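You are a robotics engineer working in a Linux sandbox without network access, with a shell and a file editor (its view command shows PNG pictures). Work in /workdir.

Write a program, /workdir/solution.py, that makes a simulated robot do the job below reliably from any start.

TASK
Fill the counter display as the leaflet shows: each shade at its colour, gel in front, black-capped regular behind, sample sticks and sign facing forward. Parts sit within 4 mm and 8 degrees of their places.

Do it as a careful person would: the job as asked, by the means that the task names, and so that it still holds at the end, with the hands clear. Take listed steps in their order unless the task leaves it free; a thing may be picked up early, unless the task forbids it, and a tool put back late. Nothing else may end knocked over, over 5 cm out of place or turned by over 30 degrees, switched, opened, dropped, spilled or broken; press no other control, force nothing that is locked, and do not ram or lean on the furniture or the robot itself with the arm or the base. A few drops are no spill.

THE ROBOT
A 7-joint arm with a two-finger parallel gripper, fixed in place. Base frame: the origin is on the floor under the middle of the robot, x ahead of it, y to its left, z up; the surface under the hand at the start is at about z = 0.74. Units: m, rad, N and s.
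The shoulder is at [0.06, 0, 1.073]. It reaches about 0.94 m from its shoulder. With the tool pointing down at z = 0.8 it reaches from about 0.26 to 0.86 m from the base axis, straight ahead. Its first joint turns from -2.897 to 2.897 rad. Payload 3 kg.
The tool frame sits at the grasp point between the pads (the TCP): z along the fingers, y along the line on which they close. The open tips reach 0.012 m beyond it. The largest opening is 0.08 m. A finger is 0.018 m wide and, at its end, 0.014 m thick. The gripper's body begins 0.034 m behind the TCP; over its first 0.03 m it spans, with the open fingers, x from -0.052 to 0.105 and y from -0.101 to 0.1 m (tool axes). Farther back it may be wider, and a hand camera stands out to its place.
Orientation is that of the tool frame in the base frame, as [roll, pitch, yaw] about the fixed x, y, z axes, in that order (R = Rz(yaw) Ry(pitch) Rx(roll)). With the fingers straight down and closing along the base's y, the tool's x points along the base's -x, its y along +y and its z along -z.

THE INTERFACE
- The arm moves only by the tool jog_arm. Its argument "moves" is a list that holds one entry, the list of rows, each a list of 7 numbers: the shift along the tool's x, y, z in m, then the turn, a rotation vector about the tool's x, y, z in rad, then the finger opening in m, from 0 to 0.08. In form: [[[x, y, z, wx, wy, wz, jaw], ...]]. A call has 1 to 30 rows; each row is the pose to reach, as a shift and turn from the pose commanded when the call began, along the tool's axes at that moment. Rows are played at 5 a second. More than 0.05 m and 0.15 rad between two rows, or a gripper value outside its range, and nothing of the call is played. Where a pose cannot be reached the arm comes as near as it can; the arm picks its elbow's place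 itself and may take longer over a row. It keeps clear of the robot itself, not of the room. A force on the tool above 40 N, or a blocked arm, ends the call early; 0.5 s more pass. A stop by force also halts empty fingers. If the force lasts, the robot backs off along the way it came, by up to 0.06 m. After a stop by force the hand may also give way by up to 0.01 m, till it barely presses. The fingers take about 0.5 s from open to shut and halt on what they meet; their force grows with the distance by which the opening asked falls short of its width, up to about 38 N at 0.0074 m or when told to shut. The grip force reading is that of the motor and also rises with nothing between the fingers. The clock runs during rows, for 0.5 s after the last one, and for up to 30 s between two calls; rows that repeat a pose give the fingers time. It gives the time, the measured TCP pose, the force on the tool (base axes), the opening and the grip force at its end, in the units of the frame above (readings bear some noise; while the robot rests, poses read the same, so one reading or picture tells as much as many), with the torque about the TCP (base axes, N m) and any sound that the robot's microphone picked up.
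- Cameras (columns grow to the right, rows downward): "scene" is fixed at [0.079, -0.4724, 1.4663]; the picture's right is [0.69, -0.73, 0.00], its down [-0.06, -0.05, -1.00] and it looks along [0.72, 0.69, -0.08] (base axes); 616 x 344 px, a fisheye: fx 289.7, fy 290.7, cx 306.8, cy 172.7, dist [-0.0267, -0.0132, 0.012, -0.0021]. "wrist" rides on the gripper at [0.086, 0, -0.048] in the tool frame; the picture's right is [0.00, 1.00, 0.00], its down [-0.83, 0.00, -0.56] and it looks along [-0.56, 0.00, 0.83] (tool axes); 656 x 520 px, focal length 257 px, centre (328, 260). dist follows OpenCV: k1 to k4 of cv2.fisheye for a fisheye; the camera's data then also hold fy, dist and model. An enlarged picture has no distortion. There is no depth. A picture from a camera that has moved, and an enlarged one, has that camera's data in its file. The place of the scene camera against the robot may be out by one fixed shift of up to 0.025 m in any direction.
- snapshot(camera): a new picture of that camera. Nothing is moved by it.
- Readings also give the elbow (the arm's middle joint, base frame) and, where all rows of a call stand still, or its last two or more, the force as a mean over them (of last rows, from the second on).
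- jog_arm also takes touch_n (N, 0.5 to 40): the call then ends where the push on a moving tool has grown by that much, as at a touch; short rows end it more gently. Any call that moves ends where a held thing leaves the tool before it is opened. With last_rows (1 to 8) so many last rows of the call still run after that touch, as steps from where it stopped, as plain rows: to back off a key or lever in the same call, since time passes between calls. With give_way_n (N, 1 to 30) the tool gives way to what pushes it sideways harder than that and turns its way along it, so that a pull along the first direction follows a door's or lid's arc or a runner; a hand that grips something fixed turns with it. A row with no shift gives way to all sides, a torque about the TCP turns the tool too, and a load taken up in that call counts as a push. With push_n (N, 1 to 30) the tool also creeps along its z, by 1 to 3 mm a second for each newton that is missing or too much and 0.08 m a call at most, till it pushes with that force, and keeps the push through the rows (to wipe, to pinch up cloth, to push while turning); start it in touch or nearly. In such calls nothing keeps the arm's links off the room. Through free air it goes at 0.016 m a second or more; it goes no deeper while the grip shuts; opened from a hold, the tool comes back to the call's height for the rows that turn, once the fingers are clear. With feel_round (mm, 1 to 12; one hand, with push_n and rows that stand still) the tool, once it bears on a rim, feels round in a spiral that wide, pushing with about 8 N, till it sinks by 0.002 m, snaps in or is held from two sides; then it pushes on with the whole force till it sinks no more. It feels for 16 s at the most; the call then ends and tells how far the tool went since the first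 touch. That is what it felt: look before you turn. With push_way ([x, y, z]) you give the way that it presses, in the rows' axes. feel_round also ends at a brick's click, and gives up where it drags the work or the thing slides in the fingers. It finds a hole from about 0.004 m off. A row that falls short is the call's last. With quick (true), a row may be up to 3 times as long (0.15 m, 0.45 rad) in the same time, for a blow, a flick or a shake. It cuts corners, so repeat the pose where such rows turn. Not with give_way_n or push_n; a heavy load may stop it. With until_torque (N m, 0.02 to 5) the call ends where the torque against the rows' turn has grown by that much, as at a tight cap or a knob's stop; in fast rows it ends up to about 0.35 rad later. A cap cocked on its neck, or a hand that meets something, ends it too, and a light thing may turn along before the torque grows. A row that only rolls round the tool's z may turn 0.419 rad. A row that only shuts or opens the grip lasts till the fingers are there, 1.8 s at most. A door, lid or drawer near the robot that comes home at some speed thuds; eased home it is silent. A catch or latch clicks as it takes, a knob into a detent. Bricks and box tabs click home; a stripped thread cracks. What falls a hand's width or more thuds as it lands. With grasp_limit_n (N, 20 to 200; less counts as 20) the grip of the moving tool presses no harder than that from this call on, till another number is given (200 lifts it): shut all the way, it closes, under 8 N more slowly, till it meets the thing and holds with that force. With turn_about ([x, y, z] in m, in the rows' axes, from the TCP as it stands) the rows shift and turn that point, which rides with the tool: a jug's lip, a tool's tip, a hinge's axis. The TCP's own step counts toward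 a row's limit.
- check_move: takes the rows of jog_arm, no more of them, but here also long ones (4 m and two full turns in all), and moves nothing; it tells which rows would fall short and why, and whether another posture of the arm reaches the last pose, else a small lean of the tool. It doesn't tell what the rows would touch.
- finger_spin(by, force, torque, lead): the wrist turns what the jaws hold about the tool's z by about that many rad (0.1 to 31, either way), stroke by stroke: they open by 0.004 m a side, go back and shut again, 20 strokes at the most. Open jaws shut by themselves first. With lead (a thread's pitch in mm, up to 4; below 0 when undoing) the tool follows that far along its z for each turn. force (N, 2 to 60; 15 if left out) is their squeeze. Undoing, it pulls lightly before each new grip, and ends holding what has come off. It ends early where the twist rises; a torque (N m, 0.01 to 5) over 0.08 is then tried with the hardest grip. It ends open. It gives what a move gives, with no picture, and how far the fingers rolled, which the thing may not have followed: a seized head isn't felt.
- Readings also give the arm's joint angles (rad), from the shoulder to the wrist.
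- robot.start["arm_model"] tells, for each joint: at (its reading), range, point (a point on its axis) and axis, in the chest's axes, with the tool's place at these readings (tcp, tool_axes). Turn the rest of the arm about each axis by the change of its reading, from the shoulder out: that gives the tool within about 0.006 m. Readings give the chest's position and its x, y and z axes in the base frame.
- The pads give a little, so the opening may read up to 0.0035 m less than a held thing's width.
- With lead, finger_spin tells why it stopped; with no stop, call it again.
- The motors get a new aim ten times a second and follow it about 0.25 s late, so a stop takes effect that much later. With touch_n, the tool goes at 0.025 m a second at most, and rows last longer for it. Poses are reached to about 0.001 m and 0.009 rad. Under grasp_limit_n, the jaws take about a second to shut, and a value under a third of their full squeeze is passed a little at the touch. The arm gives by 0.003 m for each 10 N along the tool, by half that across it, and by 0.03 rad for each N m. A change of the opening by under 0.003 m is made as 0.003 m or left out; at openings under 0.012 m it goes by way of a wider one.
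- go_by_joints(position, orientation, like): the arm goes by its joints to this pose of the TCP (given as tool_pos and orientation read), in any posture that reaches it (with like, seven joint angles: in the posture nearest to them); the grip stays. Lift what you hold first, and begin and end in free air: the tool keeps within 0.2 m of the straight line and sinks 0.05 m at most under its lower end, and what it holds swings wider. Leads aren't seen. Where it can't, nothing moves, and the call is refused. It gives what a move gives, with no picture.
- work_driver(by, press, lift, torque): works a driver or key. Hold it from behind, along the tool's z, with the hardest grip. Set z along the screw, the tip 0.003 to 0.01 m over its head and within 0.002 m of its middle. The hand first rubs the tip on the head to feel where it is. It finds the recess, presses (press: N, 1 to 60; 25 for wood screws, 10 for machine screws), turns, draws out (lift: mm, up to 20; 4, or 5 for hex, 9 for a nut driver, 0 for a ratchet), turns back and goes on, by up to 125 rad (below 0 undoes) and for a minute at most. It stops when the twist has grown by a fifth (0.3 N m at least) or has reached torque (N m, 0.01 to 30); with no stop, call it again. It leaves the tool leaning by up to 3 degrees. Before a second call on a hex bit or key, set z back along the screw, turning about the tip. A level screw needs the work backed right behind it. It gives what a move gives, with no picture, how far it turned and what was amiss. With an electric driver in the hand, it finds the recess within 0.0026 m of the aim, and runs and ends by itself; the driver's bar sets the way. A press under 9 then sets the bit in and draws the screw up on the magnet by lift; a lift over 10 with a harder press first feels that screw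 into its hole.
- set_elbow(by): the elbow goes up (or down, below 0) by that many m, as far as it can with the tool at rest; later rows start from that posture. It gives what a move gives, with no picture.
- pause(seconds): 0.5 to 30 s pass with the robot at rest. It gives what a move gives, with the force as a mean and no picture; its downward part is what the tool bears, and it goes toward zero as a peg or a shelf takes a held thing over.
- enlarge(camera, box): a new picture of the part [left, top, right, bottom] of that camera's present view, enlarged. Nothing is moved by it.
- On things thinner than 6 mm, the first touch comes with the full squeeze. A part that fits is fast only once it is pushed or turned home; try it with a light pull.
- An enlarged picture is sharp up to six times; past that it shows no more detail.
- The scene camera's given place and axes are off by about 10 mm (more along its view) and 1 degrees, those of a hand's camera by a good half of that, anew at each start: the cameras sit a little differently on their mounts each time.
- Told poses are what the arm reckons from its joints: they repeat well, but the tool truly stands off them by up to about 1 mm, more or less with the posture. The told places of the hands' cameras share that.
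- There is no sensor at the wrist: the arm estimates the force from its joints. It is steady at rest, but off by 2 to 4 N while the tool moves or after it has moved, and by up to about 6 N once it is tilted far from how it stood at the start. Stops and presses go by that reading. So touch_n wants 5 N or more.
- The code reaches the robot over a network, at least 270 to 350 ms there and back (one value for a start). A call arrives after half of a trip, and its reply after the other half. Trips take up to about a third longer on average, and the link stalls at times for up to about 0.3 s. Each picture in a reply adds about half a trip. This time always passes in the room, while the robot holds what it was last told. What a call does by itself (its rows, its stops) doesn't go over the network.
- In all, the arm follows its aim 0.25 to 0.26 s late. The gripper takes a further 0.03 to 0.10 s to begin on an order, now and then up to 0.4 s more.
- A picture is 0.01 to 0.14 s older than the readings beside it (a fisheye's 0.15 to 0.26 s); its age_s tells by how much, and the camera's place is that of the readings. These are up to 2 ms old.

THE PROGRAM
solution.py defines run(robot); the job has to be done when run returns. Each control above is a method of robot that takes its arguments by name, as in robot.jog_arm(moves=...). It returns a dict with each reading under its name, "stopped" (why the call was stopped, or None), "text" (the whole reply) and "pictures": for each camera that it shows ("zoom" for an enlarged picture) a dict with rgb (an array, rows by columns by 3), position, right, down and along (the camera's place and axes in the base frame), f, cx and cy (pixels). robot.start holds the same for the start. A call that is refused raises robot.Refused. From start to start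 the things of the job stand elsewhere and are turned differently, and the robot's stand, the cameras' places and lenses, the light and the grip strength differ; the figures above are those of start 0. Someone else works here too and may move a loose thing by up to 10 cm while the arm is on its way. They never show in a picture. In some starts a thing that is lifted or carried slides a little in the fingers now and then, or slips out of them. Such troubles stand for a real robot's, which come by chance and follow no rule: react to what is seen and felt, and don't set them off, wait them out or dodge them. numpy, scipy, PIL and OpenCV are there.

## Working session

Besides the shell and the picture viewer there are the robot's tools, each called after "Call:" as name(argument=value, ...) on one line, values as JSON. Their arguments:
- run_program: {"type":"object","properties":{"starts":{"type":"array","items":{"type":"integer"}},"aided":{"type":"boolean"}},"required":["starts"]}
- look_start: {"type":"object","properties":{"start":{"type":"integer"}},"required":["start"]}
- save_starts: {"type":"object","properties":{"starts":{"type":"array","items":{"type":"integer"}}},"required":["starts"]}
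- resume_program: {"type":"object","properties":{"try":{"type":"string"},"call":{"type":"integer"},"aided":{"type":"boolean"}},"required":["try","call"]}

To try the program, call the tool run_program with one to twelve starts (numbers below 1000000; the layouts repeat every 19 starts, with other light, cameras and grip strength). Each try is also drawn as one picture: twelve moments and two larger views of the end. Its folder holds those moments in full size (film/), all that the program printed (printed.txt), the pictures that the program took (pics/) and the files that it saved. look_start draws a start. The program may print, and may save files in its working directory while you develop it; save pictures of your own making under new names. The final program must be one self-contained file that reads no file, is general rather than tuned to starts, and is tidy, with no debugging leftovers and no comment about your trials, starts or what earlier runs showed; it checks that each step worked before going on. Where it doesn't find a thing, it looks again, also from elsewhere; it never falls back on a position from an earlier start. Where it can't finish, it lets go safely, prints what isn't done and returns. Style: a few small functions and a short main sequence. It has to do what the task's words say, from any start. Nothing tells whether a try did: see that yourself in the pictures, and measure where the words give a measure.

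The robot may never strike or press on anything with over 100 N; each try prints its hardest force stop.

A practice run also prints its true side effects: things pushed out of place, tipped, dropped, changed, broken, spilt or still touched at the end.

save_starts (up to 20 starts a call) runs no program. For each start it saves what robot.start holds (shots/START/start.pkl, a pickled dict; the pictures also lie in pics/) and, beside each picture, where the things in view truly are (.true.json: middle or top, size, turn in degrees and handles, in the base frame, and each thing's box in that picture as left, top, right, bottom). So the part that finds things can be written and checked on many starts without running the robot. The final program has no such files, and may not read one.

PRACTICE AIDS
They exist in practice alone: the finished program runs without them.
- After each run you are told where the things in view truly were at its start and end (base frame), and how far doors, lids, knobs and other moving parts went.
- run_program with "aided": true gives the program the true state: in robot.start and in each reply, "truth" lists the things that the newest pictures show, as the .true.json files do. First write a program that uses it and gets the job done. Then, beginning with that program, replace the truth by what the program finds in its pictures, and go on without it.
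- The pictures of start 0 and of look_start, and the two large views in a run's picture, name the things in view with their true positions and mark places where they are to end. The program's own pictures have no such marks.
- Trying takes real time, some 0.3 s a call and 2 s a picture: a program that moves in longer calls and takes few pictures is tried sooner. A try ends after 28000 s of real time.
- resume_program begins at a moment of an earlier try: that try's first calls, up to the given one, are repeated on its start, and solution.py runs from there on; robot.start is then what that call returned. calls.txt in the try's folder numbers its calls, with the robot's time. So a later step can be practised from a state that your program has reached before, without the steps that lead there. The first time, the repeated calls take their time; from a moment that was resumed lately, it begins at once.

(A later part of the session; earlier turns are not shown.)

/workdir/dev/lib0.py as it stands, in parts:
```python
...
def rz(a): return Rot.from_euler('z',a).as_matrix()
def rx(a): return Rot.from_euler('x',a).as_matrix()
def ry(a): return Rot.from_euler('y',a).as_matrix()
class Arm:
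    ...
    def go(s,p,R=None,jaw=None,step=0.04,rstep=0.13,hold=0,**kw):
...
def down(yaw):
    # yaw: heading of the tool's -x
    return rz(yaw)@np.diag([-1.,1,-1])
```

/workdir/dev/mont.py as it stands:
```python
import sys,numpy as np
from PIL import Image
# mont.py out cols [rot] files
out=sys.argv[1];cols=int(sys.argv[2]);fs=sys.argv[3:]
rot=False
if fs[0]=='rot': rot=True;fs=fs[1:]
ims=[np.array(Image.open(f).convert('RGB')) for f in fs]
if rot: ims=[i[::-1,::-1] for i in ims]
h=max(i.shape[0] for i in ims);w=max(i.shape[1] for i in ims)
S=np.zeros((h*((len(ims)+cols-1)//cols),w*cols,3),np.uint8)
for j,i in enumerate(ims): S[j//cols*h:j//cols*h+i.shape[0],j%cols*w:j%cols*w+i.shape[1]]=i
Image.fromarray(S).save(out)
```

View /workdir/dev/m.png

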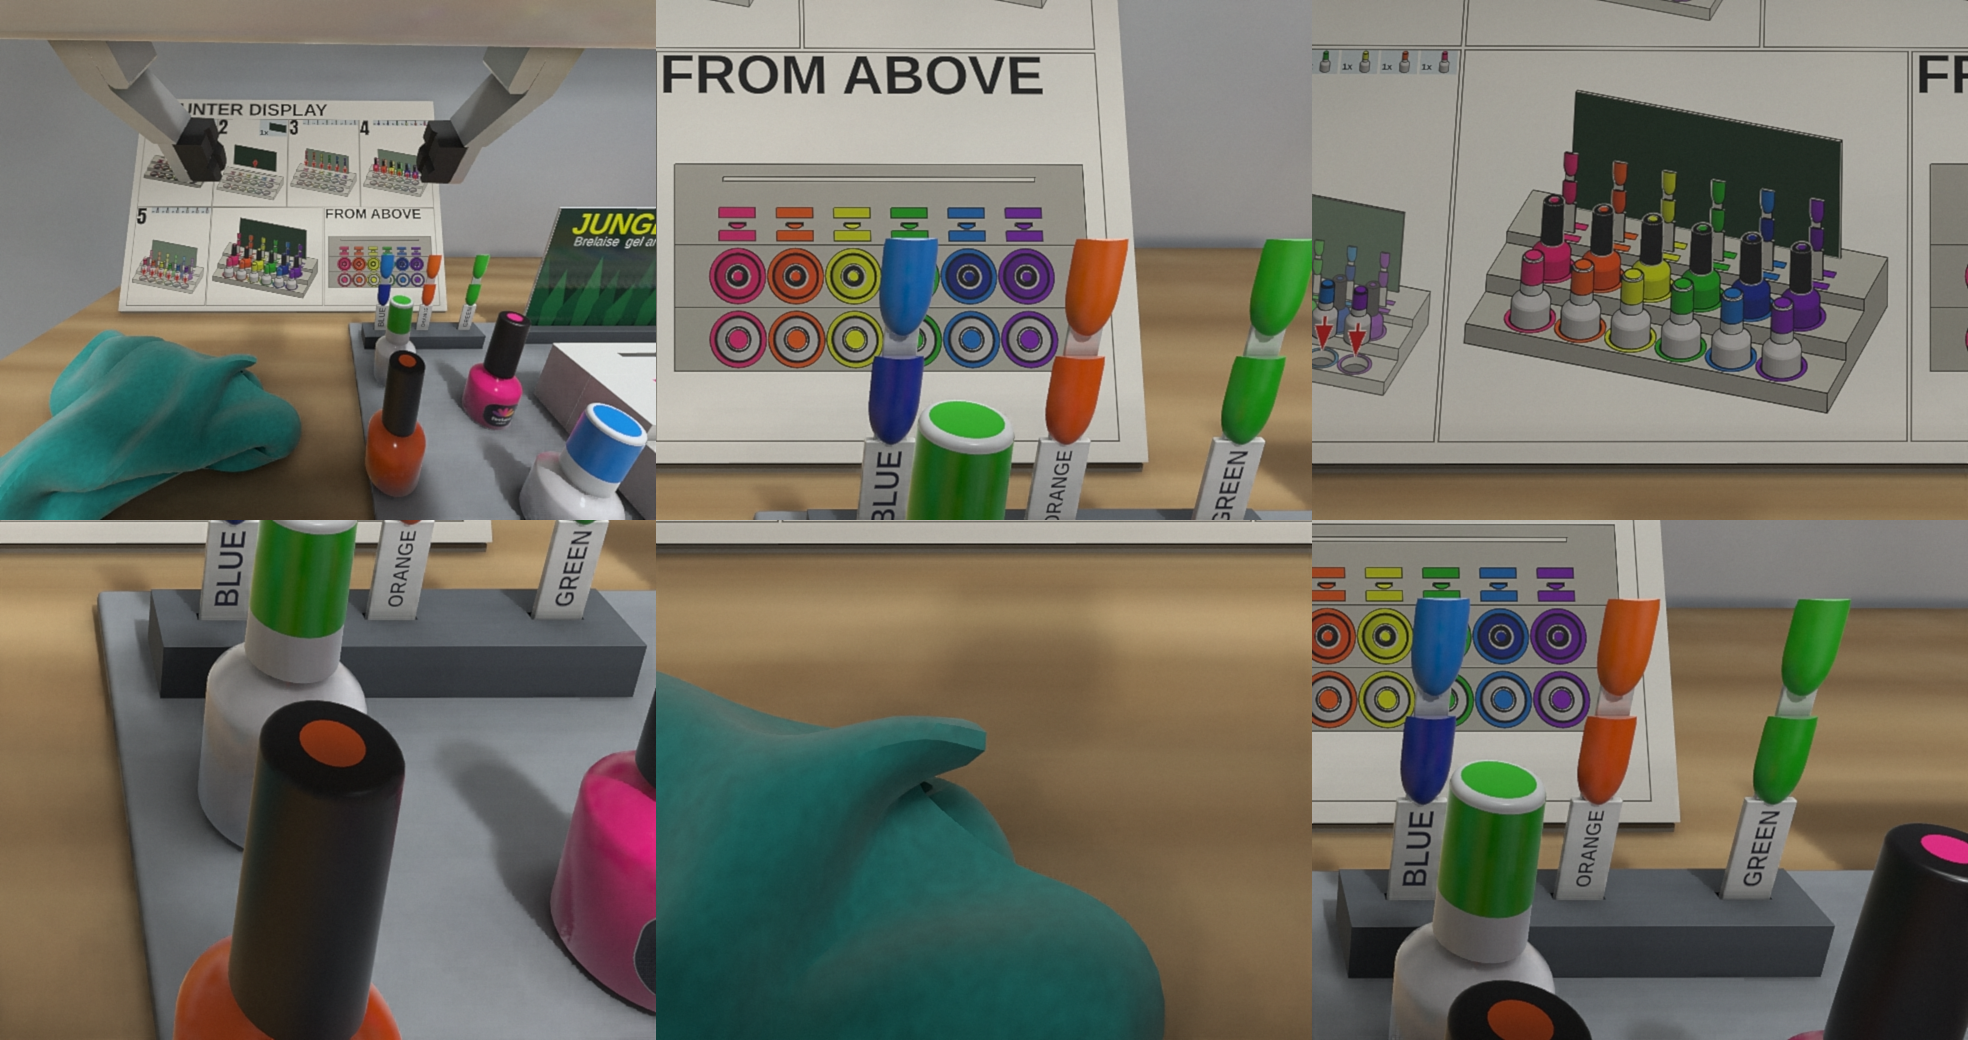

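View /workdir/dev/m2.png

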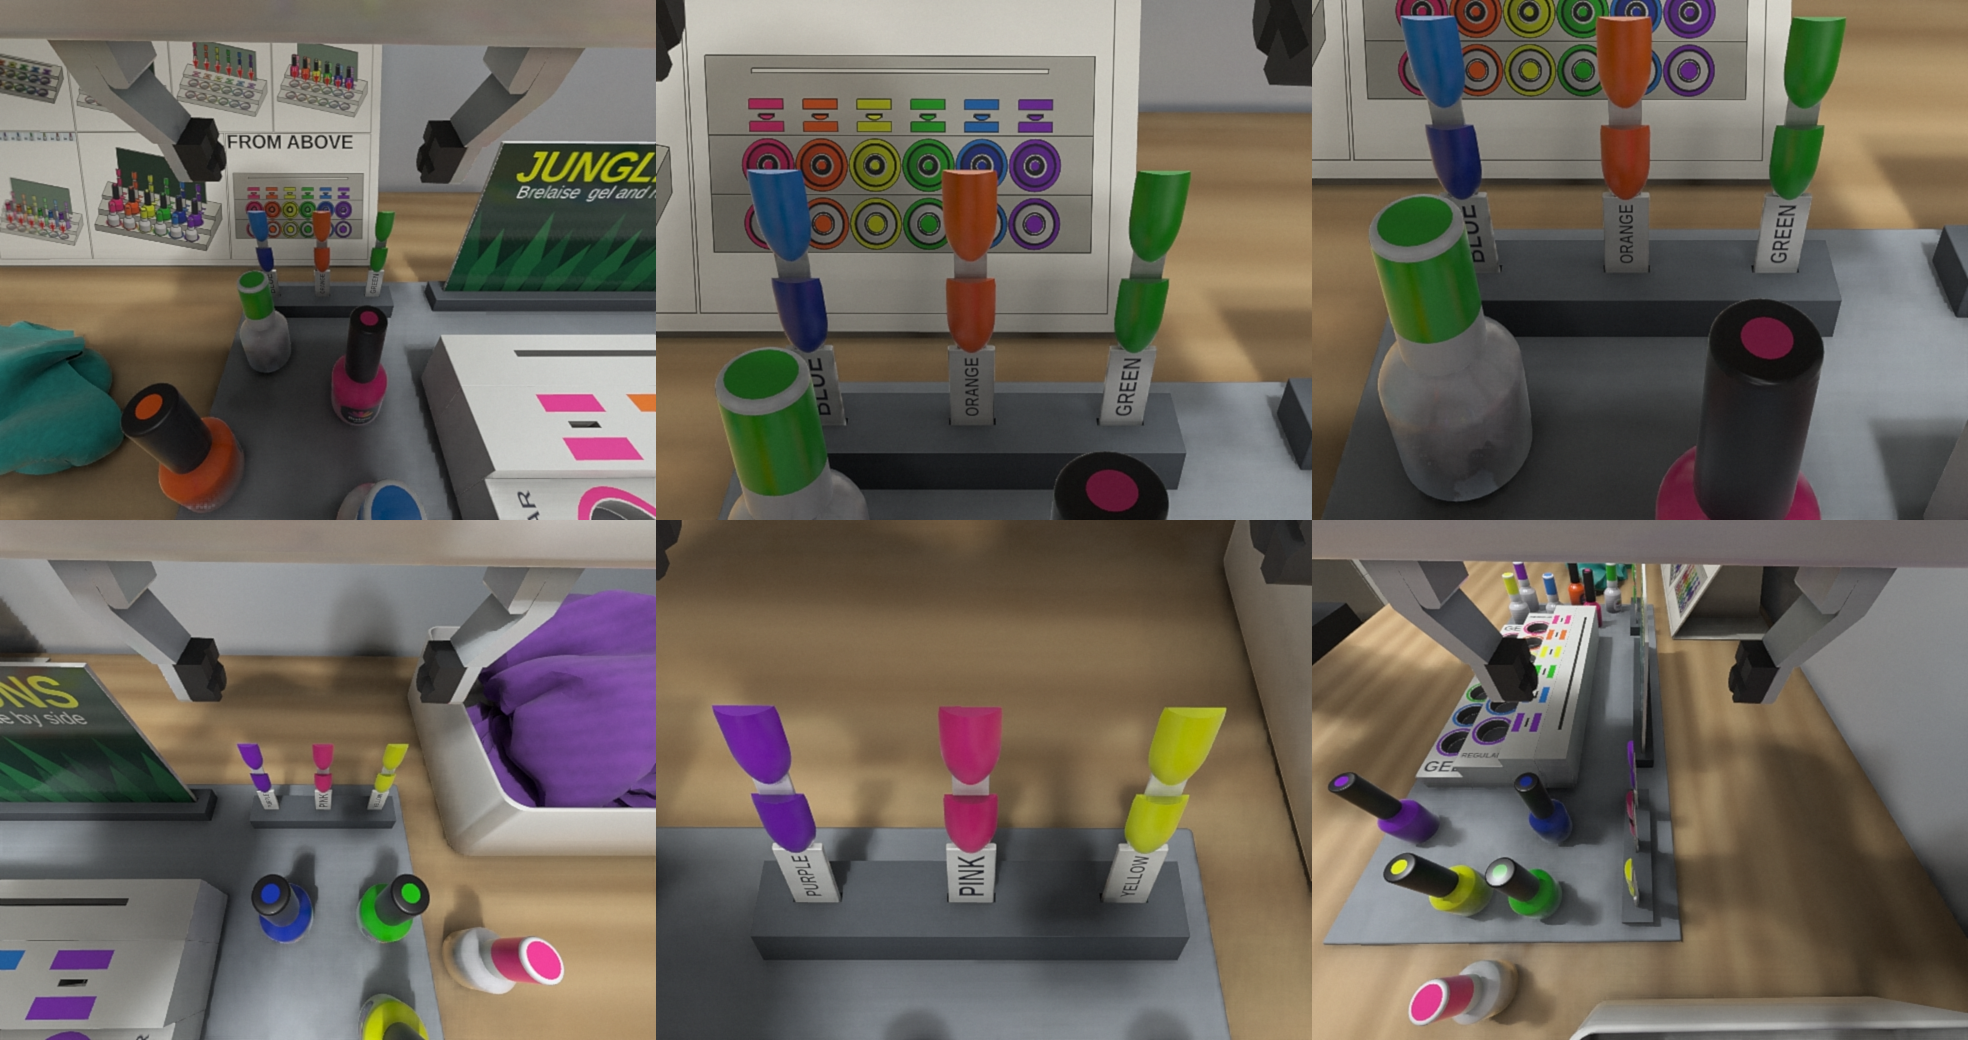

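View /workdir/dev/m3.png

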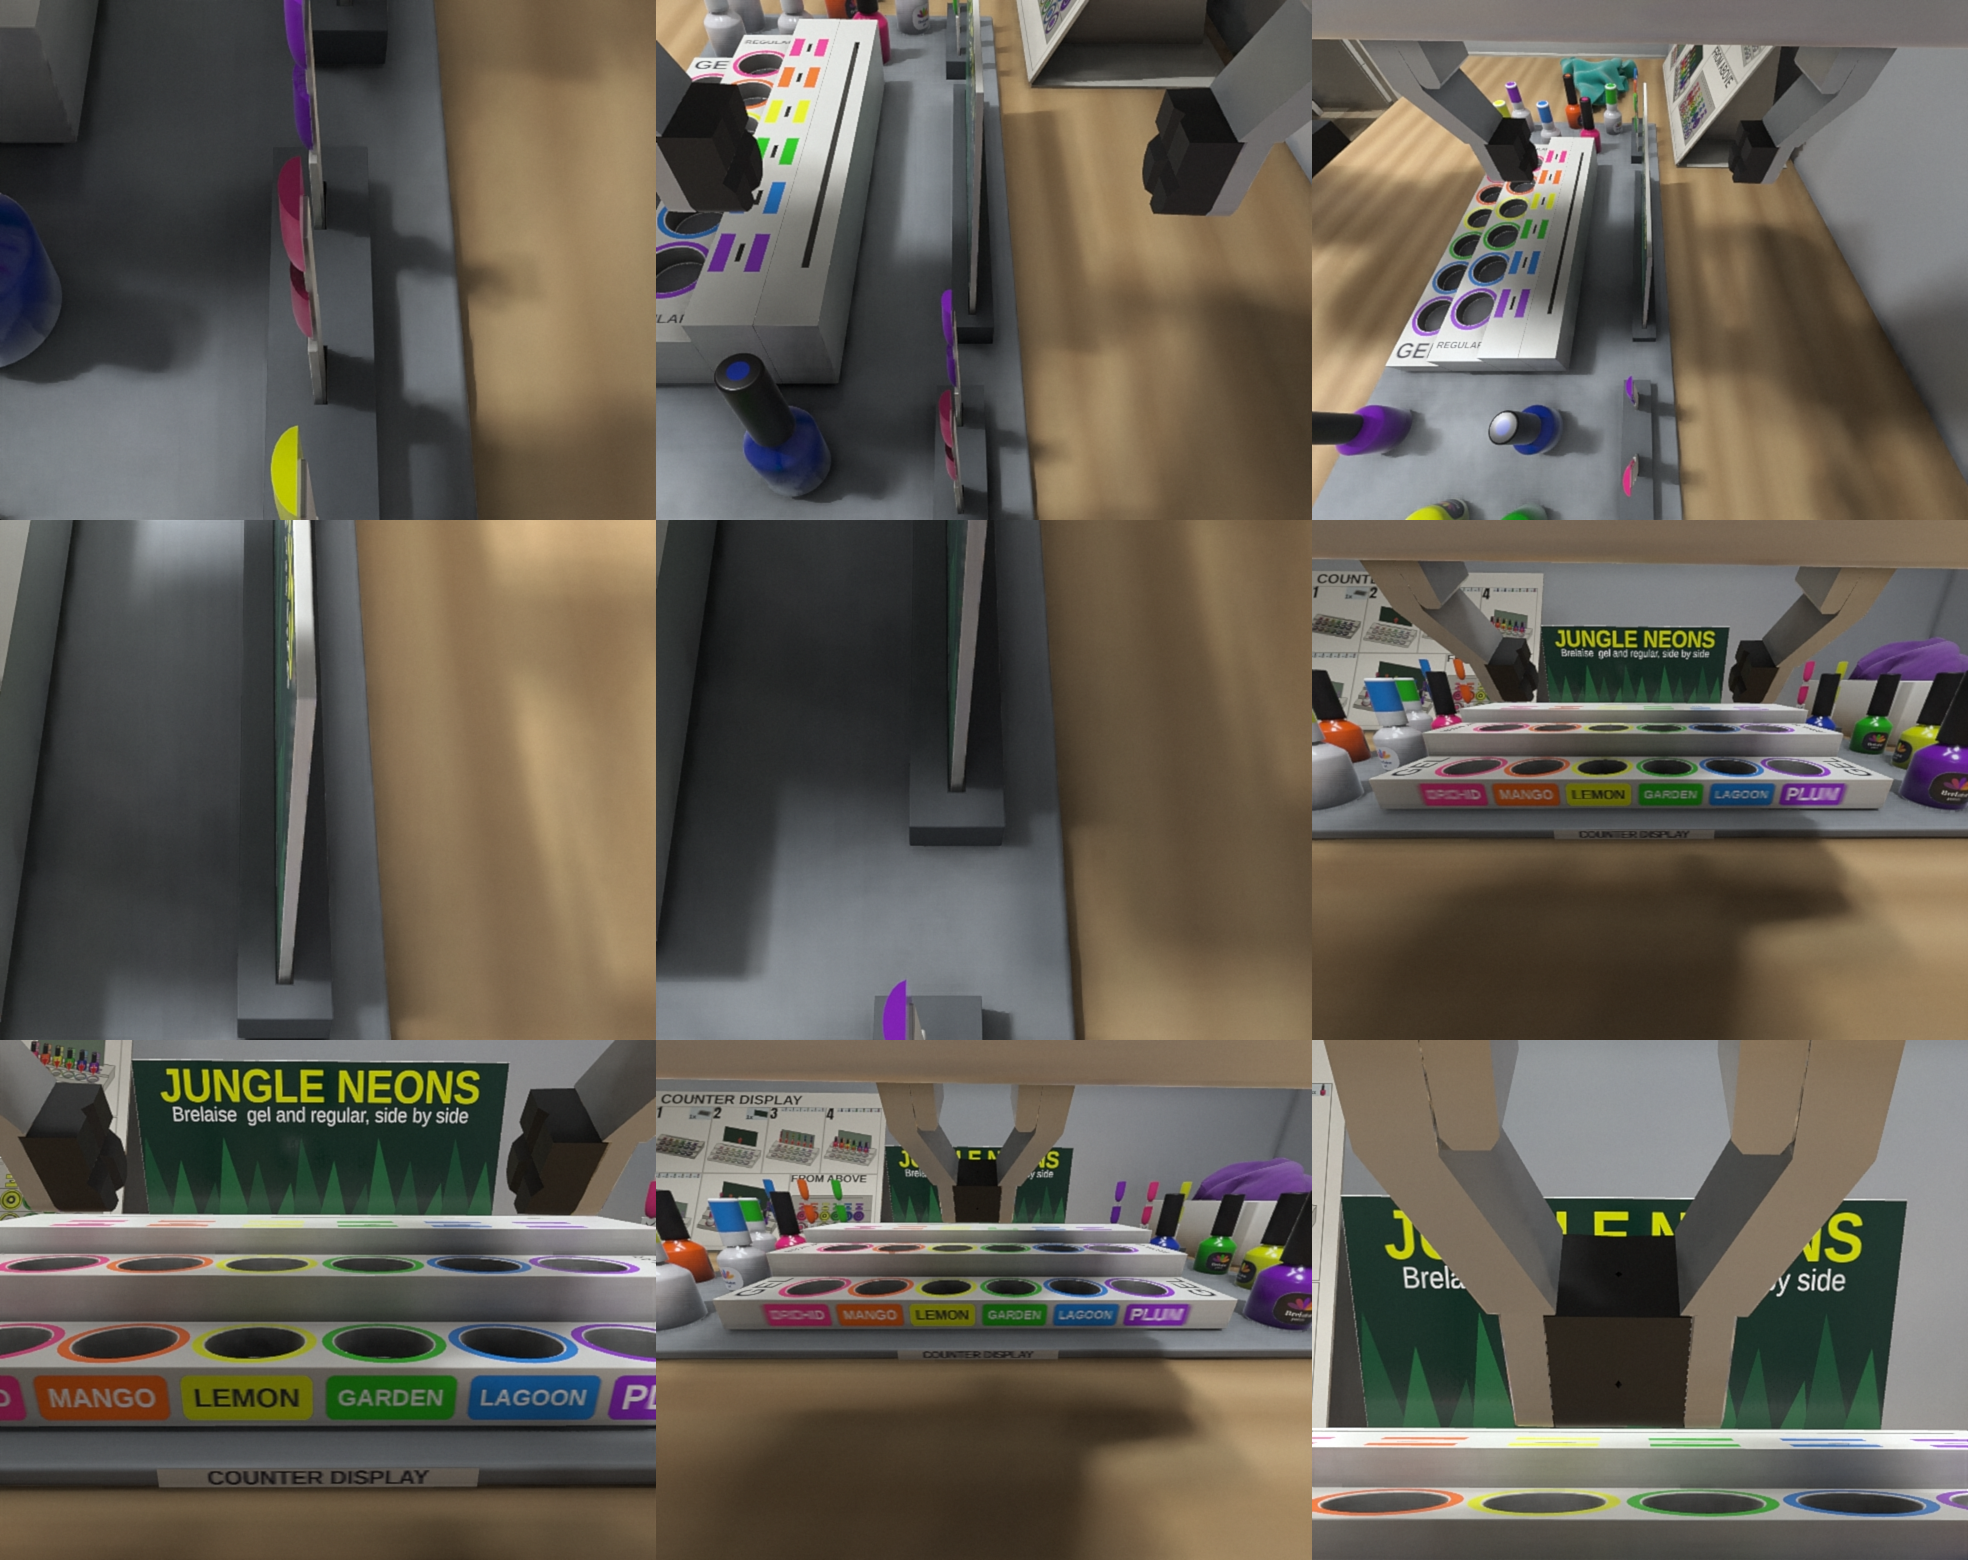

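```bash
cd /workdir; cat >> dev/lib0.py <<'E'
def proj(c,P):
    d=np.asarray(P)-c['position']; z=d@c['along']
    return np.array([c['cx']+c['f']*(d@c['right'])/z,c['cy']+c['f']*(d@c['down'])/z])
def fproj(c,P):
    d=np.asarray(P)-c['position']; x,y,z=d@c['right'],d@c['down'],d@c['along']
    r=np.hypot(x,y); t=np.arctan2(r,z); k=c['dist']; td=t*(1+k[0]*t**2+k[1]*t**4+k[2]*t**6+k[3]*t**8)
    return np.array([c['cx']+c['f']*td*x/r,c['cy']+c['fy']*td*y/r])
E
cat dev/lib0.py > solution.py; cat >> solution.py <<'E'
def run(robot):
    A=Arm(robot)
    D=[t for t in robot.start['truth'] if 'display' in t['name']]
    D=D[0]; c=np.array(D['centre']); c[2]=0; yaw=np.radians(D['yaw']); RD=rz(yaw)
    W=lambda x,y,z: c+RD@np.array([x,y,z])
    F=down(yaw+np.pi/2)
    out=[]
    def shot(name,targets=(),full=True):
        r=robot.snapshot(camera='wrist'); out.append((name,r)); cam=r['pictures']['wrist']
        for P,mag in targets:
            u,v=proj(cam,P) if len(P)==3 else P
            w,h=328/mag,260/mag
            u=np.clip(u,w,656-w);v=np.clip(v,h,520-h)
            out.append((name+'z',robot.enlarge(camera='wrist',box=[int(u-w),int(v-h),int(u+w),int(v+h)])))
    sc=robot.start['pictures']['scene']
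    p=np.array([0.42,0.12,1.02])
    v=p-sc['position']; az=np.arctan2(v[1],v[0])
    for k,a in enumerate((az+np.pi/2,az+np.pi/4,az)):
        A.go(p,down(a)); u,v=fproj(sc,p+[0,0,0.09])
        out.append(('hand',robot.enlarge(camera='scene',box=[int(u-95),int(v-75),int(u+95),int(v+75)])))
    for (x,y,z,a,t,s) in [(0,-0.02,0.98,0,0,0),(0,0.03,0.92,0,0,0),(0.09,0,0.93,0.8,0,0),(-0.09,0,0.93,-0.8,0,0),(0.03,0,0.95,1.57,0,0),(-0.03,0,0.95,-1.57,0,0),(0,-0.04,0.9,0,-0.5,0),(0,0.06,0.97,0,0.4,0),(0.05,0.0,0.95,0,0,0.4),(-0.05,0.0,0.95,0,0,-0.4)]:
        A.go(W(x,y,z),F@rz(-a)@ry(t)@rx(s)); shot('cal',[(W(-0.07,0.01,0.79),2.2),(W(0.07,0.01,0.79),2.2)])
    pickle.dump(dict(out=out,D=D,start=robot.start),open('out.pkl','wb'))
E
```

```text
(no output)
```

Call:
run_program(starts=[11], aided=true)

```text
start 11: the program ran to its end; ended at 58 s after 46 calls; force stops 0; side effects: none; picture: runs/005_start11/film.png
truly, at the start (base frame, m): stepped counter display middle [0.611, 0.343, 0.774], turned -45.0 degrees; pink gel tester middle [0.716, 0.169, 0.787], turned 144.0 degrees; pink regular tester middle [0.513, 0.534, 0.79], turned -45.0 degrees; pink sample stick middle [0.873, 0.282, 0.798], turned -45.0 degrees; orange gel tester middle [0.801, 0.153, 0.787], turned -79.0 degrees; orange regular tester middle [0.422, 0.532, 0.79], turned -11.0 degrees; yellow gel tester middle [0.377, 0.308, 0.779], turned -142.0 degrees; yellow regular tester middle [0.781, 0.028, 0.782], turned -104.0 degrees; yellow sample stick middle [0.904, 0.252, 0.798], turned -45.0 degrees; green regular tester middle [0.907, 0.14, 0.782], turned 11.0 degrees; blue gel tester middle [0.467, 0.488, 0.787], turned -62.0 degrees; blue regular tester middle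 [0.803, 0.244, 0.79], turned -28.0 degrees; purple gel tester middle [0.376, 0.486, 0.787], turned -28.0 degrees; purple regular tester middle [0.649, 0.115, 0.782], turned 71.0 degrees; purple sample stick middle [0.843, 0.313, 0.798], turned -45.0 degrees; green header sign middle [0.719, 0.45, 0.818], turned -45.0 degrees
truly, at the end (base frame, m): stepped counter display middle [0.611, 0.343, 0.774], turned -45.0 degrees; pink regular tester middle [0.513, 0.534, 0.79], turned -45.0 degrees; pink sample stick middle [0.873, 0.282, 0.798], turned -45.0 degrees; orange gel tester middle [0.801, 0.153, 0.787], turned -79.0 degrees; orange regular tester middle [0.422, 0.532, 0.79], turned -11.0 degrees; orange sample stick middle [0.551, 0.605, 0.798], turned -45.0 degrees; yellow gel tester middle [0.377, 0.308, 0.779], turned -142.0 degrees; yellow sample stick middle [0.904, 0.252, 0.798], turned -45.0 degrees; green gel tester middle [0.468, 0.578, 0.787], turned -79.0 degrees; green regular tester middle [0.907, 0.14, 0.782], turned 11.0 degrees; green sample stick middle [0.581, 0.574, 0.798], turned -45.0 degrees; blue gel tester middle [0.467, 0.488, 0.787], turned -62.0 degrees; blue regular tester middle [0.803, 0.244, 0.79], turned -28.0 degrees; blue sample stick middle [0.52, 0.635, 0.798], turned -45.0 degrees; purple gel tester middle [0.376, 0.486, 0.787], turned -28.0 degrees; purple regular tester middle [0.649, 0.115, 0.782], turned 71.0 degrees
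```

```bash
cd /workdir; P=runs/005_start11/pics; F=($(ls $P/*.png | tail -n +3)); python3 dev/mont.py dev/m.png 3 ${F[@]:0:3}; cat ${F[0]%.png}.json;  cat ${F[3]%.png}.json; cat ${F[4]%.png}.json
```

```text
{"position": [0.3966, 0.6122, 1.2959], "right": [-0.996, 0.0899, 0.0], "down": [0.0292, 0.3231, -0.9459], "along": [-0.085, -0.9421, -0.3244], "f": 853.6, "cx": 439.5, "cy": 275.6, "age_s": 0.179}{"position": [0.5351, 0.2681, 1.0286], "right": [-0.7065, 0.7077, -0.0001], "down": [0.5861, 0.5852, 0.5604], "along": [0.3967, 0.3958, -0.8282], "f": 257.4, "cx": 328.0, "cy": 260.0, "age_s": 0.086}{"position": [0.5351, 0.2681, 1.0286], "right": [-0.706, 0.7082, -0.0001], "down": [0.5864, 0.5846, 0.5607], "along": [0.3972, 0.3957, -0.828], "f": 564.6, "cx": 179.9, "cy": 341.2, "age_s": 0.091}
```

View /workdir/dev/m.png

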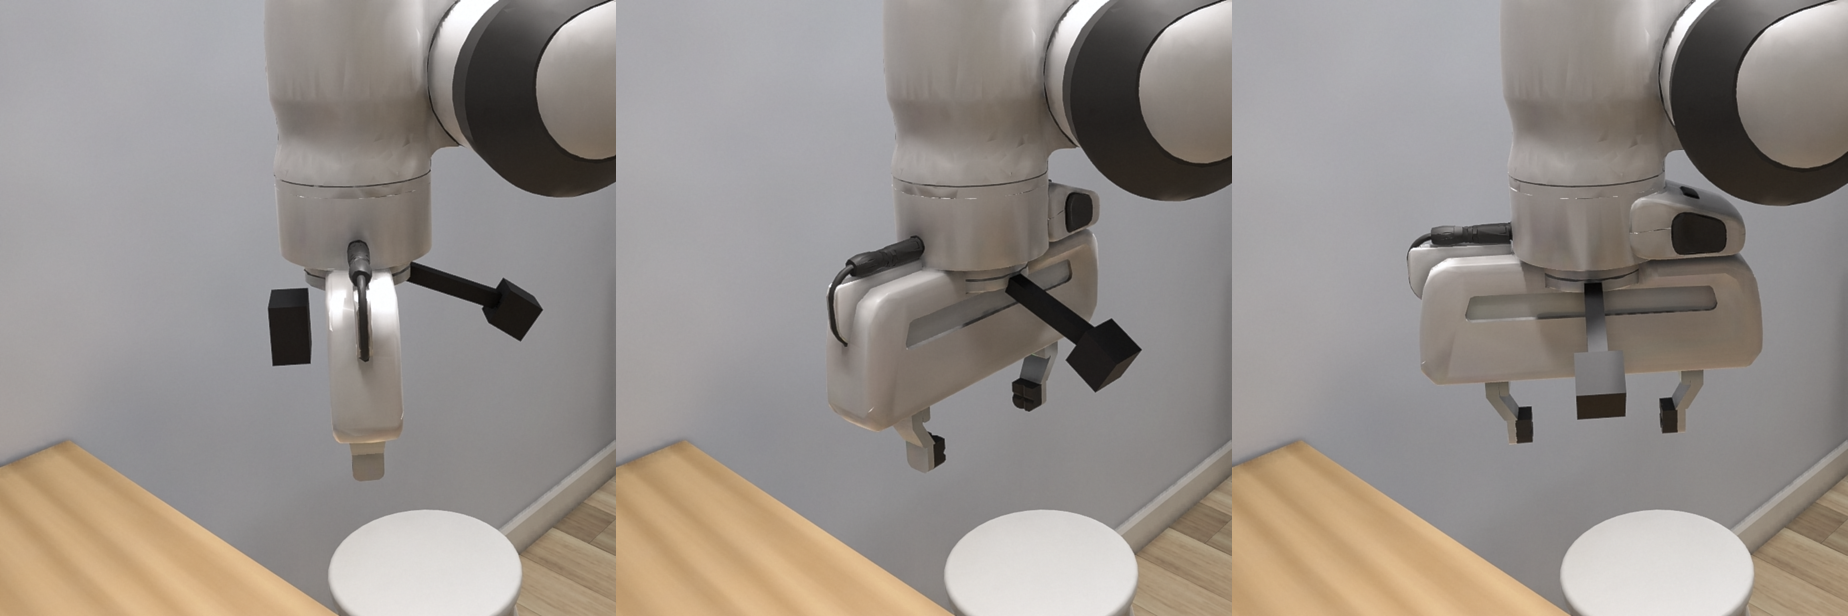

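```bash
cd /workdir; cat > dev/hand.py <<'E'
import sys; sys.path.insert(0,'dev')
from lib0 import *
from PIL import Image
import itertools
from scipy.optimize import least_squares
d=pickle.load(open('runs/005_start11/out.pkl','rb'))
H=[r for n,r in d['out'] if n=='hand']
def pose(r): return np.array(r['tool_pos']),Rot.from_euler('xyz',r['orientation']).as_matrix()
# fingertip pixels to fix the scene camera's error
obs=[(0,[0,0.04+0.007,0.012],None),(2,[0,0.047,0.012],None)]
for k,r in enumerate(H):
    p,R=pose(r); c=r['pictures']['zoom']
    print(k,[proj(c,p+R@np.array([0,s*0.047,0.012])).round() for s in(1,-1)], R.T@(c['position']-p))
boxes=[((-0.02,0.02),(-0.101,0.1),(-0.095,-0.034)),((-0.052,-0.028),(-0.012,0.012),(-0.096,-0.05)),((0.072,0.105),(-0.012,0.012),(-0.076,-0.04)),((-0.009,0.009),(0.04,0.054),(-0.01,0.012)),((-0.009,0.009),(-0.054,-0.04),(-0.01,0.012)),((-0.044,0.044),(-0.044,0.044),(-0.21,-0.105))]
ims=[]
for k,r in enumerate(H):
    p,R=pose(r); c=r['pictures']['zoom']; im=cv2.resize(c['rgb'],None,fx=1.5,fy=1.5)
    off=np.array(eval(sys.argv[1]))
    for b in boxes:
        V=np.array(list(itertools.product(*b))); U=(np.array([proj(c,p+R@v) for v in V])+off)*1.5
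        for i in range(8):
            for j in(1,2,4):
                if i&j==0: cv2.line(im,tuple(U[i].astype(int)),tuple(U[i|j].astype(int)),(255,0,0),1)
    ims.append(im[200:760,230:860])
Image.fromarray(np.hstack(ims)).save('dev/m.png')
E
python3 dev/hand.py "(0,0)"
```

```text
Traceback (most recent call last):
  File "/workdir/dev/hand.py", line 12, in <module>
    p,R=pose(r); c=r['pictures']['zoom']
        ~~~~^^^
  File "/workdir/dev/hand.py", line 8, in pose
    def pose(r): return np.array(r['tool_pos']),Rot.from_euler('xyz',r['orientation']).as_matrix()
                                 ~^^^^^^^^^^^^
KeyError: 'tool_pos'
```

```bash
cd /workdir; python3 - <<'E'
import pickle
d=pickle.load(open('runs/005_start11/out.pkl','rb'))
print(d['out'][0][1].keys(), d['out'][3][1].keys(), d['out'][3][1]['text'])
E
sed -i "s/^def pose(r).*/def pose(r):\n    k=[i for i,h in enumerate(H) if h is r][0]; p=np.array([0.42,0.12,1.02]); v=p-d['start']['pictures']['scene']['position']; az=np.arctan2(v[1],v[0]); return p,down(az+np.pi\/2-k*np.pi\/4)/" dev/hand.py; python3 dev/hand.py "(0,0)"
```

```text
dict_keys(['stopped', 'text', '2.95 times; it has an f, cx and cy of its own', 'truth', 'pictures']) dict_keys(['stopped', 'text', 'taken', 'truth', 'pictures']) taken
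0 [array([337., 491.]), array([334., 416.])] [ 0.      0.4928 -0.2759]
1 [array([282., 483.]), array([383., 423.])] [ 0.3484  0.3484 -0.2759]
2 [array([262., 456.]), array([408., 446.])] [ 0.4928  0.     -0.2759]
```

```bash
cd /workdir; python3 dev/hand.py "(30,-12)"
```

```text
0 [array([337., 491.]), array([334., 416.])] [ 0.      0.4928 -0.2759]
1 [array([282., 483.]), array([383., 423.])] [ 0.3484  0.3484 -0.2759]
2 [array([262., 456.]), array([408., 446.])] [ 0.4928  0.     -0.2759]
```

View /workdir/dev/m.png

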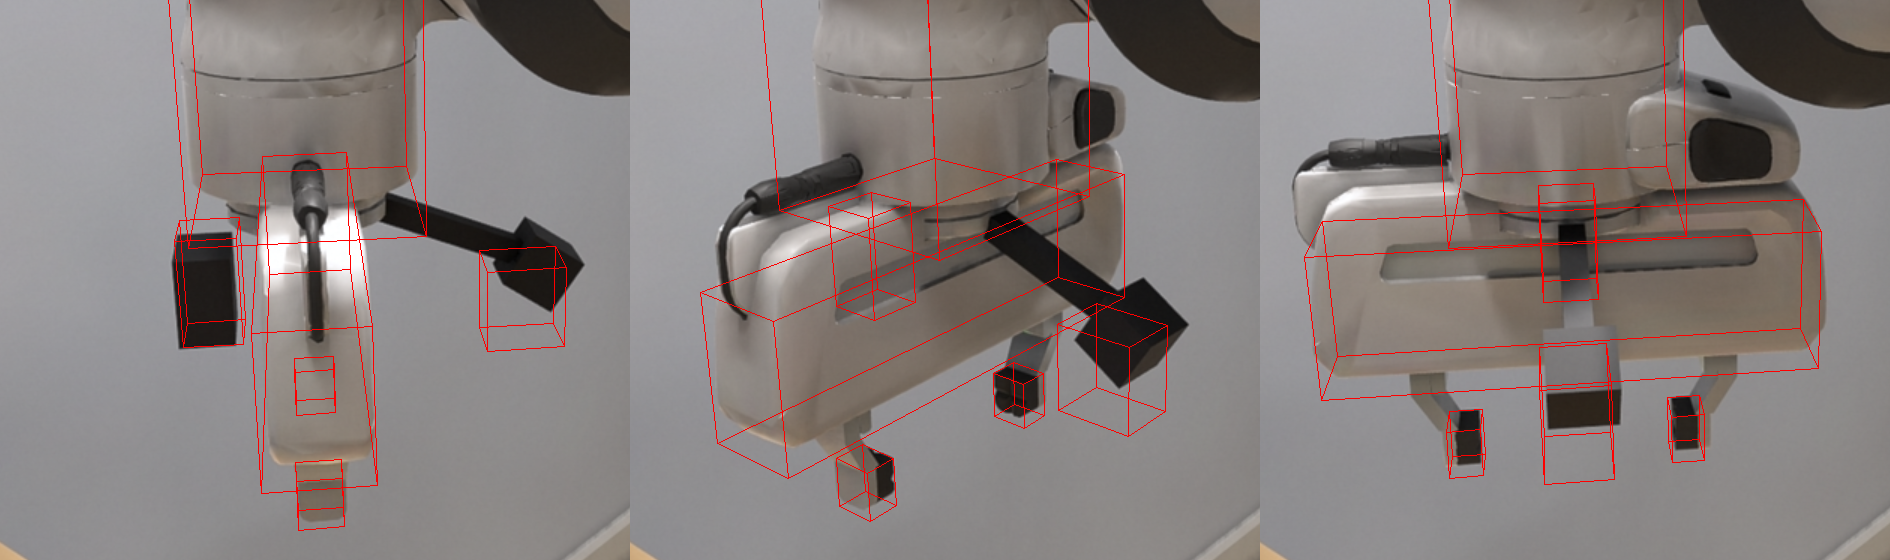

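```bash
cd /workdir; cat > dev/geo.py <<'E'
import sys; sys.path.insert(0,'dev')
from lib0 import *
from PIL import Image
from scipy.optimize import least_squares
from scipy.ndimage import map_coordinates
d=pickle.load(open('runs/005_start11/out.pkl','rb'))
D=d['D']
V=[list(r['pictures'].values())[0] for n,r in d['out'] if n=='calz']
def project(c,P,he,fs=0,k1=0):
    R=np.stack([c['right'],c['down'],c['along']],1)
    U,_,Vt=np.linalg.svd(R);R=U@Vt
    q=((P-c['position'])@R-he[:3])@Rot.from_rotvec(he[3:6]).as_matrix()
    xy=q[...,:2]/q[...,2:]
    xy=xy*(1+fs)*(1+k1*(xy**2).sum(-1,keepdims=True))
    return xy*c['f']+[c['cx']-.5,c['cy']-.5]
ang=np.arange(24)*np.pi/12
def rings(g,dr=0):
    pitch,y1,z1,y2,z2,r=g
    return np.array([[(i-2.5)*pitch+(r+dr)*np.cos(a),y+(r+dr)*np.sin(a),z] for y,z in((y1,z1),(y2,z2)) for i in range(6) for a in ang])
def world(x,P): return P@rz(x[2]).T+[x[0],x[1],0]
if __name__=='__main__':
  x=np.r_[D['centre'][:2],np.radians(D['yaw']),np.zeros(6),0.043,-0.056,0.768,-0.009,0.784,0.0198,0,0]
  x0=x.copy()
  for it,L in enumerate([0.009,0.006,0.004,0.003,0.003,0.003]):
    obs=[]
    for c in V:
        rgb=c['rgb'].astype(np.float32); ch=(rgb.max(2)-rgb.min(2))/(rgb.max(2)+10)
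        ts=np.linspace(-L,L,41)
        A=project(c,world(x,rings(x[9:15])),x[3:9],*x[15:]); B=project(c,world(x,rings(x[9:15],0.001)),x[3:9],*x[15:])
        U=A[:,None]+(B-A)[:,None]*ts[None,:,None]*1000
        s=map_coordinates(ch,[U[...,1],U[...,0]],order=1,cval=np.nan)
        ok=np.isfinite(s).all(1)
        s=np.nan_to_num(s); w=np.clip(s-0.5*(s.max(1,keepdims=True)+s.min(1,keepdims=True)),0,None)
        ok&=(s.max(1)-s.min(1)>0.3)
        if it>2: ok&=(w[:,0]==0)&(w[:,-1]==0)
        t=(w*ts).sum(1)/(w.sum(1)+1e-9)
        M=A+(B-A)*t[:,None]*1000
        A2=project(c,world(x,np.roll(rings(x[9:15]).reshape(12,24,3),1,1).reshape(-1,3)),x[3:9],*x[15:]); A3=project(c,world(x,np.roll(rings(x[9:15]).reshape(12,24,3),-1,1).reshape(-1,3)),x[3:9],*x[15:])
        n=(A3-A2)[:,::-1]*[1,-1]; n/=np.linalg.norm(n,axis=1,keepdims=True)
        obs.append((c,ok,M,n))
    def res(x,sep=False):
        P=world(x,rings(x[9:15]))
        r=[((project(c,P[ok],x[3:9],*x[15:])-M[ok])*n[ok]).sum(1) for c,ok,M,n in obs]
        if sep: return r
        return np.r_[np.concatenate(r),(x[:2]-x0[:2])*2000,x[15:]*(1e5 if it<3 else 1),(x[9:15]-x0[9:15])*(3e3 if it<2 else 1)]
    s=least_squares(res,x,loss='soft_l1',f_scale=1 if it>1 else 3,x_scale=0.001); x=s.x
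    print(it,np.degrees(x[2]),x[:2],'he',x[3:6]*1000,np.degrees(x[6:9]),'g',x[9:15]*1000,x[15:],np.median(abs(s.fun)),len(s.fun))
  print([np.round(np.sqrt(np.mean(r**2)),2) for r in res(x,True)])
  np.save('dev/x11.npy',x)
E
python3 dev/geo.py
```

```text
0 -45.010371834029264 [0.6109 0.3432] he [ 2.4252  0.9557 -0.1492] [-0.1125  0.0951  0.1873] g [ 43.6553 -56.5999 770.355   -8.3172 788.5262  19.719 ] [0. 0.] 1.706100470999907 3747
1 -45.054753641028476 [0.6109 0.3432] he [ 2.6658  0.767  -0.1333] [-0.1284  0.0954  0.2614] g [ 43.8777 -56.5525 770.38    -8.4159 788.5771  19.6538] [-0.  0.] 0.7588260519688992 3759
2 -45.06127499968205 [0.6109 0.3431] he [ 2.7563  0.6873 -0.1129] [-0.1394  0.0809  0.2678] g [ 44.0325 -56.4364 770.5011  -8.3953 788.5789  19.4203] [-0.  0.] 0.18577948747872733 3778
3 -45.06074383010198 [0.6109 0.3431] he [ 2.7838  0.7119 -0.1167] [-0.1379  0.0751  0.2669] g [ 44.0447 -56.4339 770.5511  -8.4011 788.6087  19.3957] [-0.0004  0.0006] 0.1700801712901024 3800
4 -45.06074325592828 [0.6109 0.3431] he [ 2.7839  0.711  -0.1172] [-0.138   0.0751  0.2668] g [ 44.0446 -56.4341 770.5506  -8.4013 788.6082  19.3958] [-0.0004  0.0006] 0.16994915346853096 3798
5 -45.060742970755946 [0.6109 0.3431] he [ 2.7839  0.711  -0.1172] [-0.138   0.0751  0.2668] g [ 44.0446 -56.4341 770.5506  -8.4013 788.6082  19.3958] [-0.0004  0.0006] 0.16994116707488754 3798
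[np.float64(0.22), np.float64(0.19), np.float64(0.31), np.float64(0.25), np.float64(0.12), np.float64(0.14), np.float64(0.15), np.float64(0.13), np.float64(0.19), np.float64(0.2), np.float64(0.23), np.float64(0.26), np.float64(0.6), np.float64(0.52), np.float64(0.25), np.float64(0.39), np.float64(0.33), np.float64(0.19), np.float64(0.34), np.float64(0.34)]
```

```bash
cd /workdir; cat > dev/ortho.py <<'E'
import sys; sys.path.insert(0,'dev')
from geo import *
x=np.load('dev/x11.npy')
def ortho(c,z,x0,x1,y0,y1,s=10):
    X,Y=np.meshgrid(np.arange(x0,x1,1/s),np.arange(y1,y0,-1/s))
    U=project(c,world(x,np.stack([X/1000,Y/1000,X*0+z],-1)),x[3:9]).astype(np.float32)
    im=cv2.remap(c['rgb'],U[...,0],U[...,1],cv2.INTER_CUBIC)
    for gx in range(int(np.ceil(x0/10))*10,x1,10):
        cv2.line(im,(int((gx-x0)*s),0),(int((gx-x0)*s),8),(255,0,0)); cv2.putText(im,str(gx),(int((gx-x0)*s)-10,22),0,0.4,(255,0,0))
    for gy in range(int(np.ceil(y0/10))*10,y1,10):
        cv2.line(im,(0,int((y1-gy)*s)),(8,int((y1-gy)*s)),(255,0,0)); cv2.putText(im,str(gy),(10,int((y1-gy)*s)+4),0,0.4,(255,0,0))
    return im
a=ortho(V[3],0.8003,0,165,10,85,6); b=ortho(V[9],0.8003,0,165,10,85,6)
Image.fromarray(np.hstack([a,b])).save('dev/m.png')
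def edges(c,z,p0,p1,thr=0.3):
    t=np.linspace(0,1,int(np.hypot(*np.subtract(p1,p0))*20)+1); P=np.array(p0)+t[:,None]*(np.array(p1)-p0)
    U=project(c,world(x,np.c_[P/1000,t*0+z]),x[3:9])
    if U.min()<0 or U[:,0].max()>655 or U[:,1].max()>519: return None
    g=map_coordinates(c['rgb'].astype(float).min(2),[U[:,1],U[:,0]],order=3)
    from scipy.ndimage import gaussian_filter1d as gf
    from scipy.signal import find_peaks
    dg=gf(g,3,order=1)*20; k,_=find_peaks(abs(dg),height=25)
    ax=0 if p0[0]!=p1[0] else 1
    return ' '.join(f"{P[i,ax]:.1f}{'+' if dg[i]>0 else '-'}" for i in k)
for k in(1,3,5,9,11,13,15):
    print(k,'y:',edges(V[k],0.8003,(22,12),(22,84)),'| x:',edges(V[k],0.8003,(10,33.5),(35,33.5)),'|',edges(V[k],0.8003,(110,65),(165,65)))
for k in(1,3,13,15): print(k,'well',edges(V[k],0.7704,(0,-56.4),(44,-56.4)),'|',edges(V[k],0.7704,(22,-84),(22,-30)))
E
python3 dev/ortho.py
```

```text
1 y: 15.7+ 18.9- 26.7+ 30.5- 33.0+ 37.0- 44.6+ 64.8- 68.4+ 78.9- | x:  | 120.8+ 158.1-
3 y: 15.6+ 18.9- 26.8+ 30.6- 33.1+ 37.1- 44.9+ 48.9+ 49.5- 64.7- 68.7+ | x:  | 120.7+ 158.2-
5 y: 15.6+ 18.9- 26.6+ 30.3- 33.0+ 36.9- 44.6+ 64.7- 68.6+ 78.8- | x:  | 120.6+ 157.9-
9 y: 14.6+ 15.4+ 18.6- 26.5+ 30.2- 30.9+ 33.0+ 36.6- 44.5+ 48.7+ 64.5- 68.5+ 78.5- | x:  | None
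11 y: 15.4+ 18.8- 26.6+ 30.6- 31.5+ 33.0+ 36.9- 44.5+ 64.7- 66.3+ 68.6+ 78.7- | x:  | 120.1+ 157.5-
13 y: 16.0+ 19.6- 27.0+ 31.1- 33.2+ 37.5- 45.2+ 65.3- 68.9+ 79.8- | x: 15.8- 23.6- 28.6+ 29.2+ | 113.0+ 121.0+ 158.6-
15 y: 12.3+ 14.8- 15.5+ 18.9- 26.8+ 30.8- 33.2+ 33.9- 37.0- 44.9+ 49.1+ 64.9- 68.9+ 79.0- 83.6+ | x:  | 120.7+ 158.1- 162.1+
1 well 1.0- 4.3+ 5.2- 36.4+ 37.0- 39.0+ 40.0- 43.4+ | -82.0+ -81.0+ -80.1+ -77.5- -74.1+ -73.4- -43.0+ -42.4- -39.6+ -38.8- -35.2+
3 well 0.7- 4.2+ 4.9- 36.1+ 38.9+ 39.8- 43.2+ | None
13 well 0.9- 4.5+ 5.1- 6.6- 33.5+ 34.0+ 34.5- 39.0+ 39.9- 43.5+ | None
15 well 0.8- 4.3+ 5.3- 37.0- 38.9+ 39.8- 43.3+ | -80.0+ -77.3- -74.0+ -73.0- -70.0+ -39.2+ -38.5- -35.0+ -34.2+ -31.3-
```

View /workdir/dev/m.png

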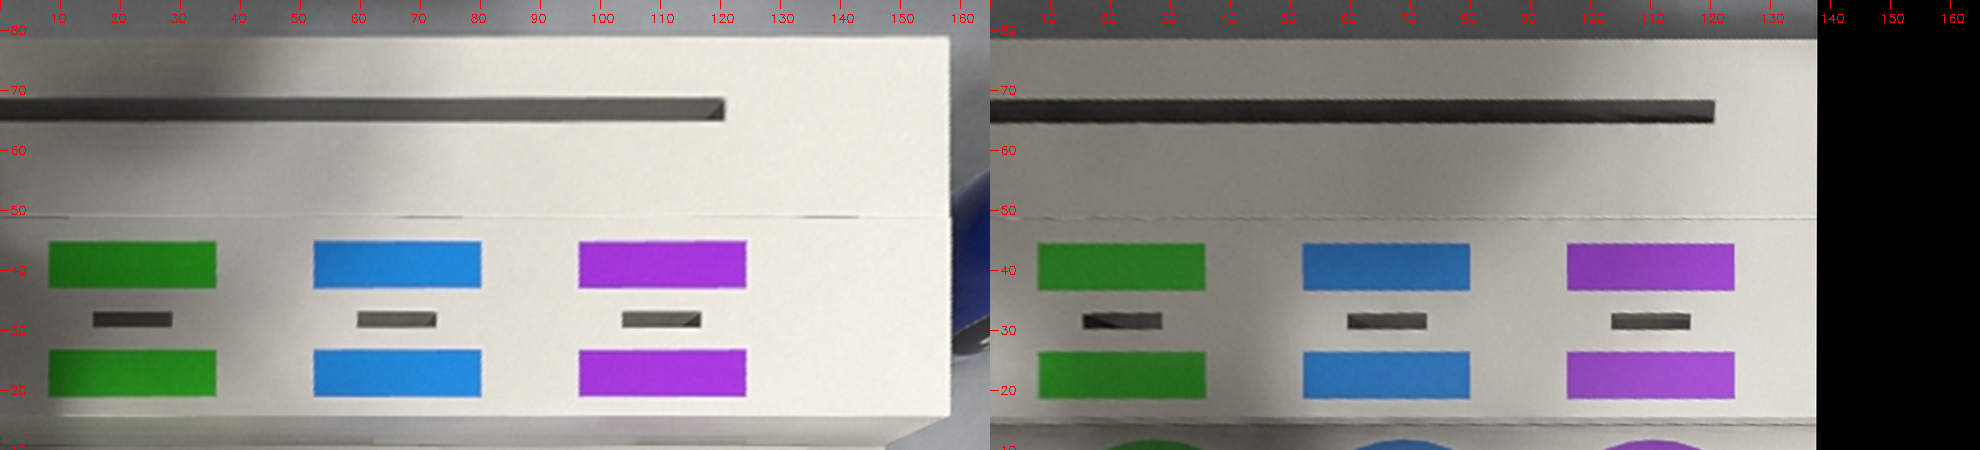

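```bash
cd /workdir; cat dev/lib0.py > solution.py; cat >> solution.py <<'E'
def run(robot):
    A=Arm(robot)
    D=[t for t in robot.start['truth'] if 'display' in t['name']]
    D=D[0]; c=np.array(D['centre']); c[2]=0; yaw=np.radians(D['yaw']); RD=rz(yaw)
    W=lambda x,y,z: c+RD@np.array([x,y,z])
    F=down(yaw+np.pi/2)
    out=[]
    def zoom(name,box): out.append((name,robot.enlarge(camera='wrist',box=box)))
    A.go([*A.p[:2],1.02])
    for (x,y,z,a,t,s) in [(0,-0.02,0.98,0,0,0),(0.03,0,0.95,1.4,0,0),(-0.03,0,0.95,-1.4,0,0),(0,-0.04,0.93,0,-0.55,0)]:
        A.go(W(x,y,z),F@rz(-a)@ry(t)@rx(s),hold=2); zoom('cal',[128,60,528,377])
    for (x,y,z,a,t) in [(-0.3,0.02,0.98,0,0),(-0.24,-0.14,0.99,0,0),(0,-0.16,0.99,0,0),(0.24,-0.14,0.99,0,0),(0.30,-0.01,0.97,-0.5,-0.25)]:
        A.go(W(x,y,z),F@rz(-a)@ry(t),hold=2); out.append(('sur',robot.snapshot(camera='wrist')))
        if x*x>0.08: zoom('surz',[164,60,492,320])
    pickle.dump(dict(out=out,D=D,start=robot.start),open('out.pkl','wb'))
E
```

```text
(no output)
```

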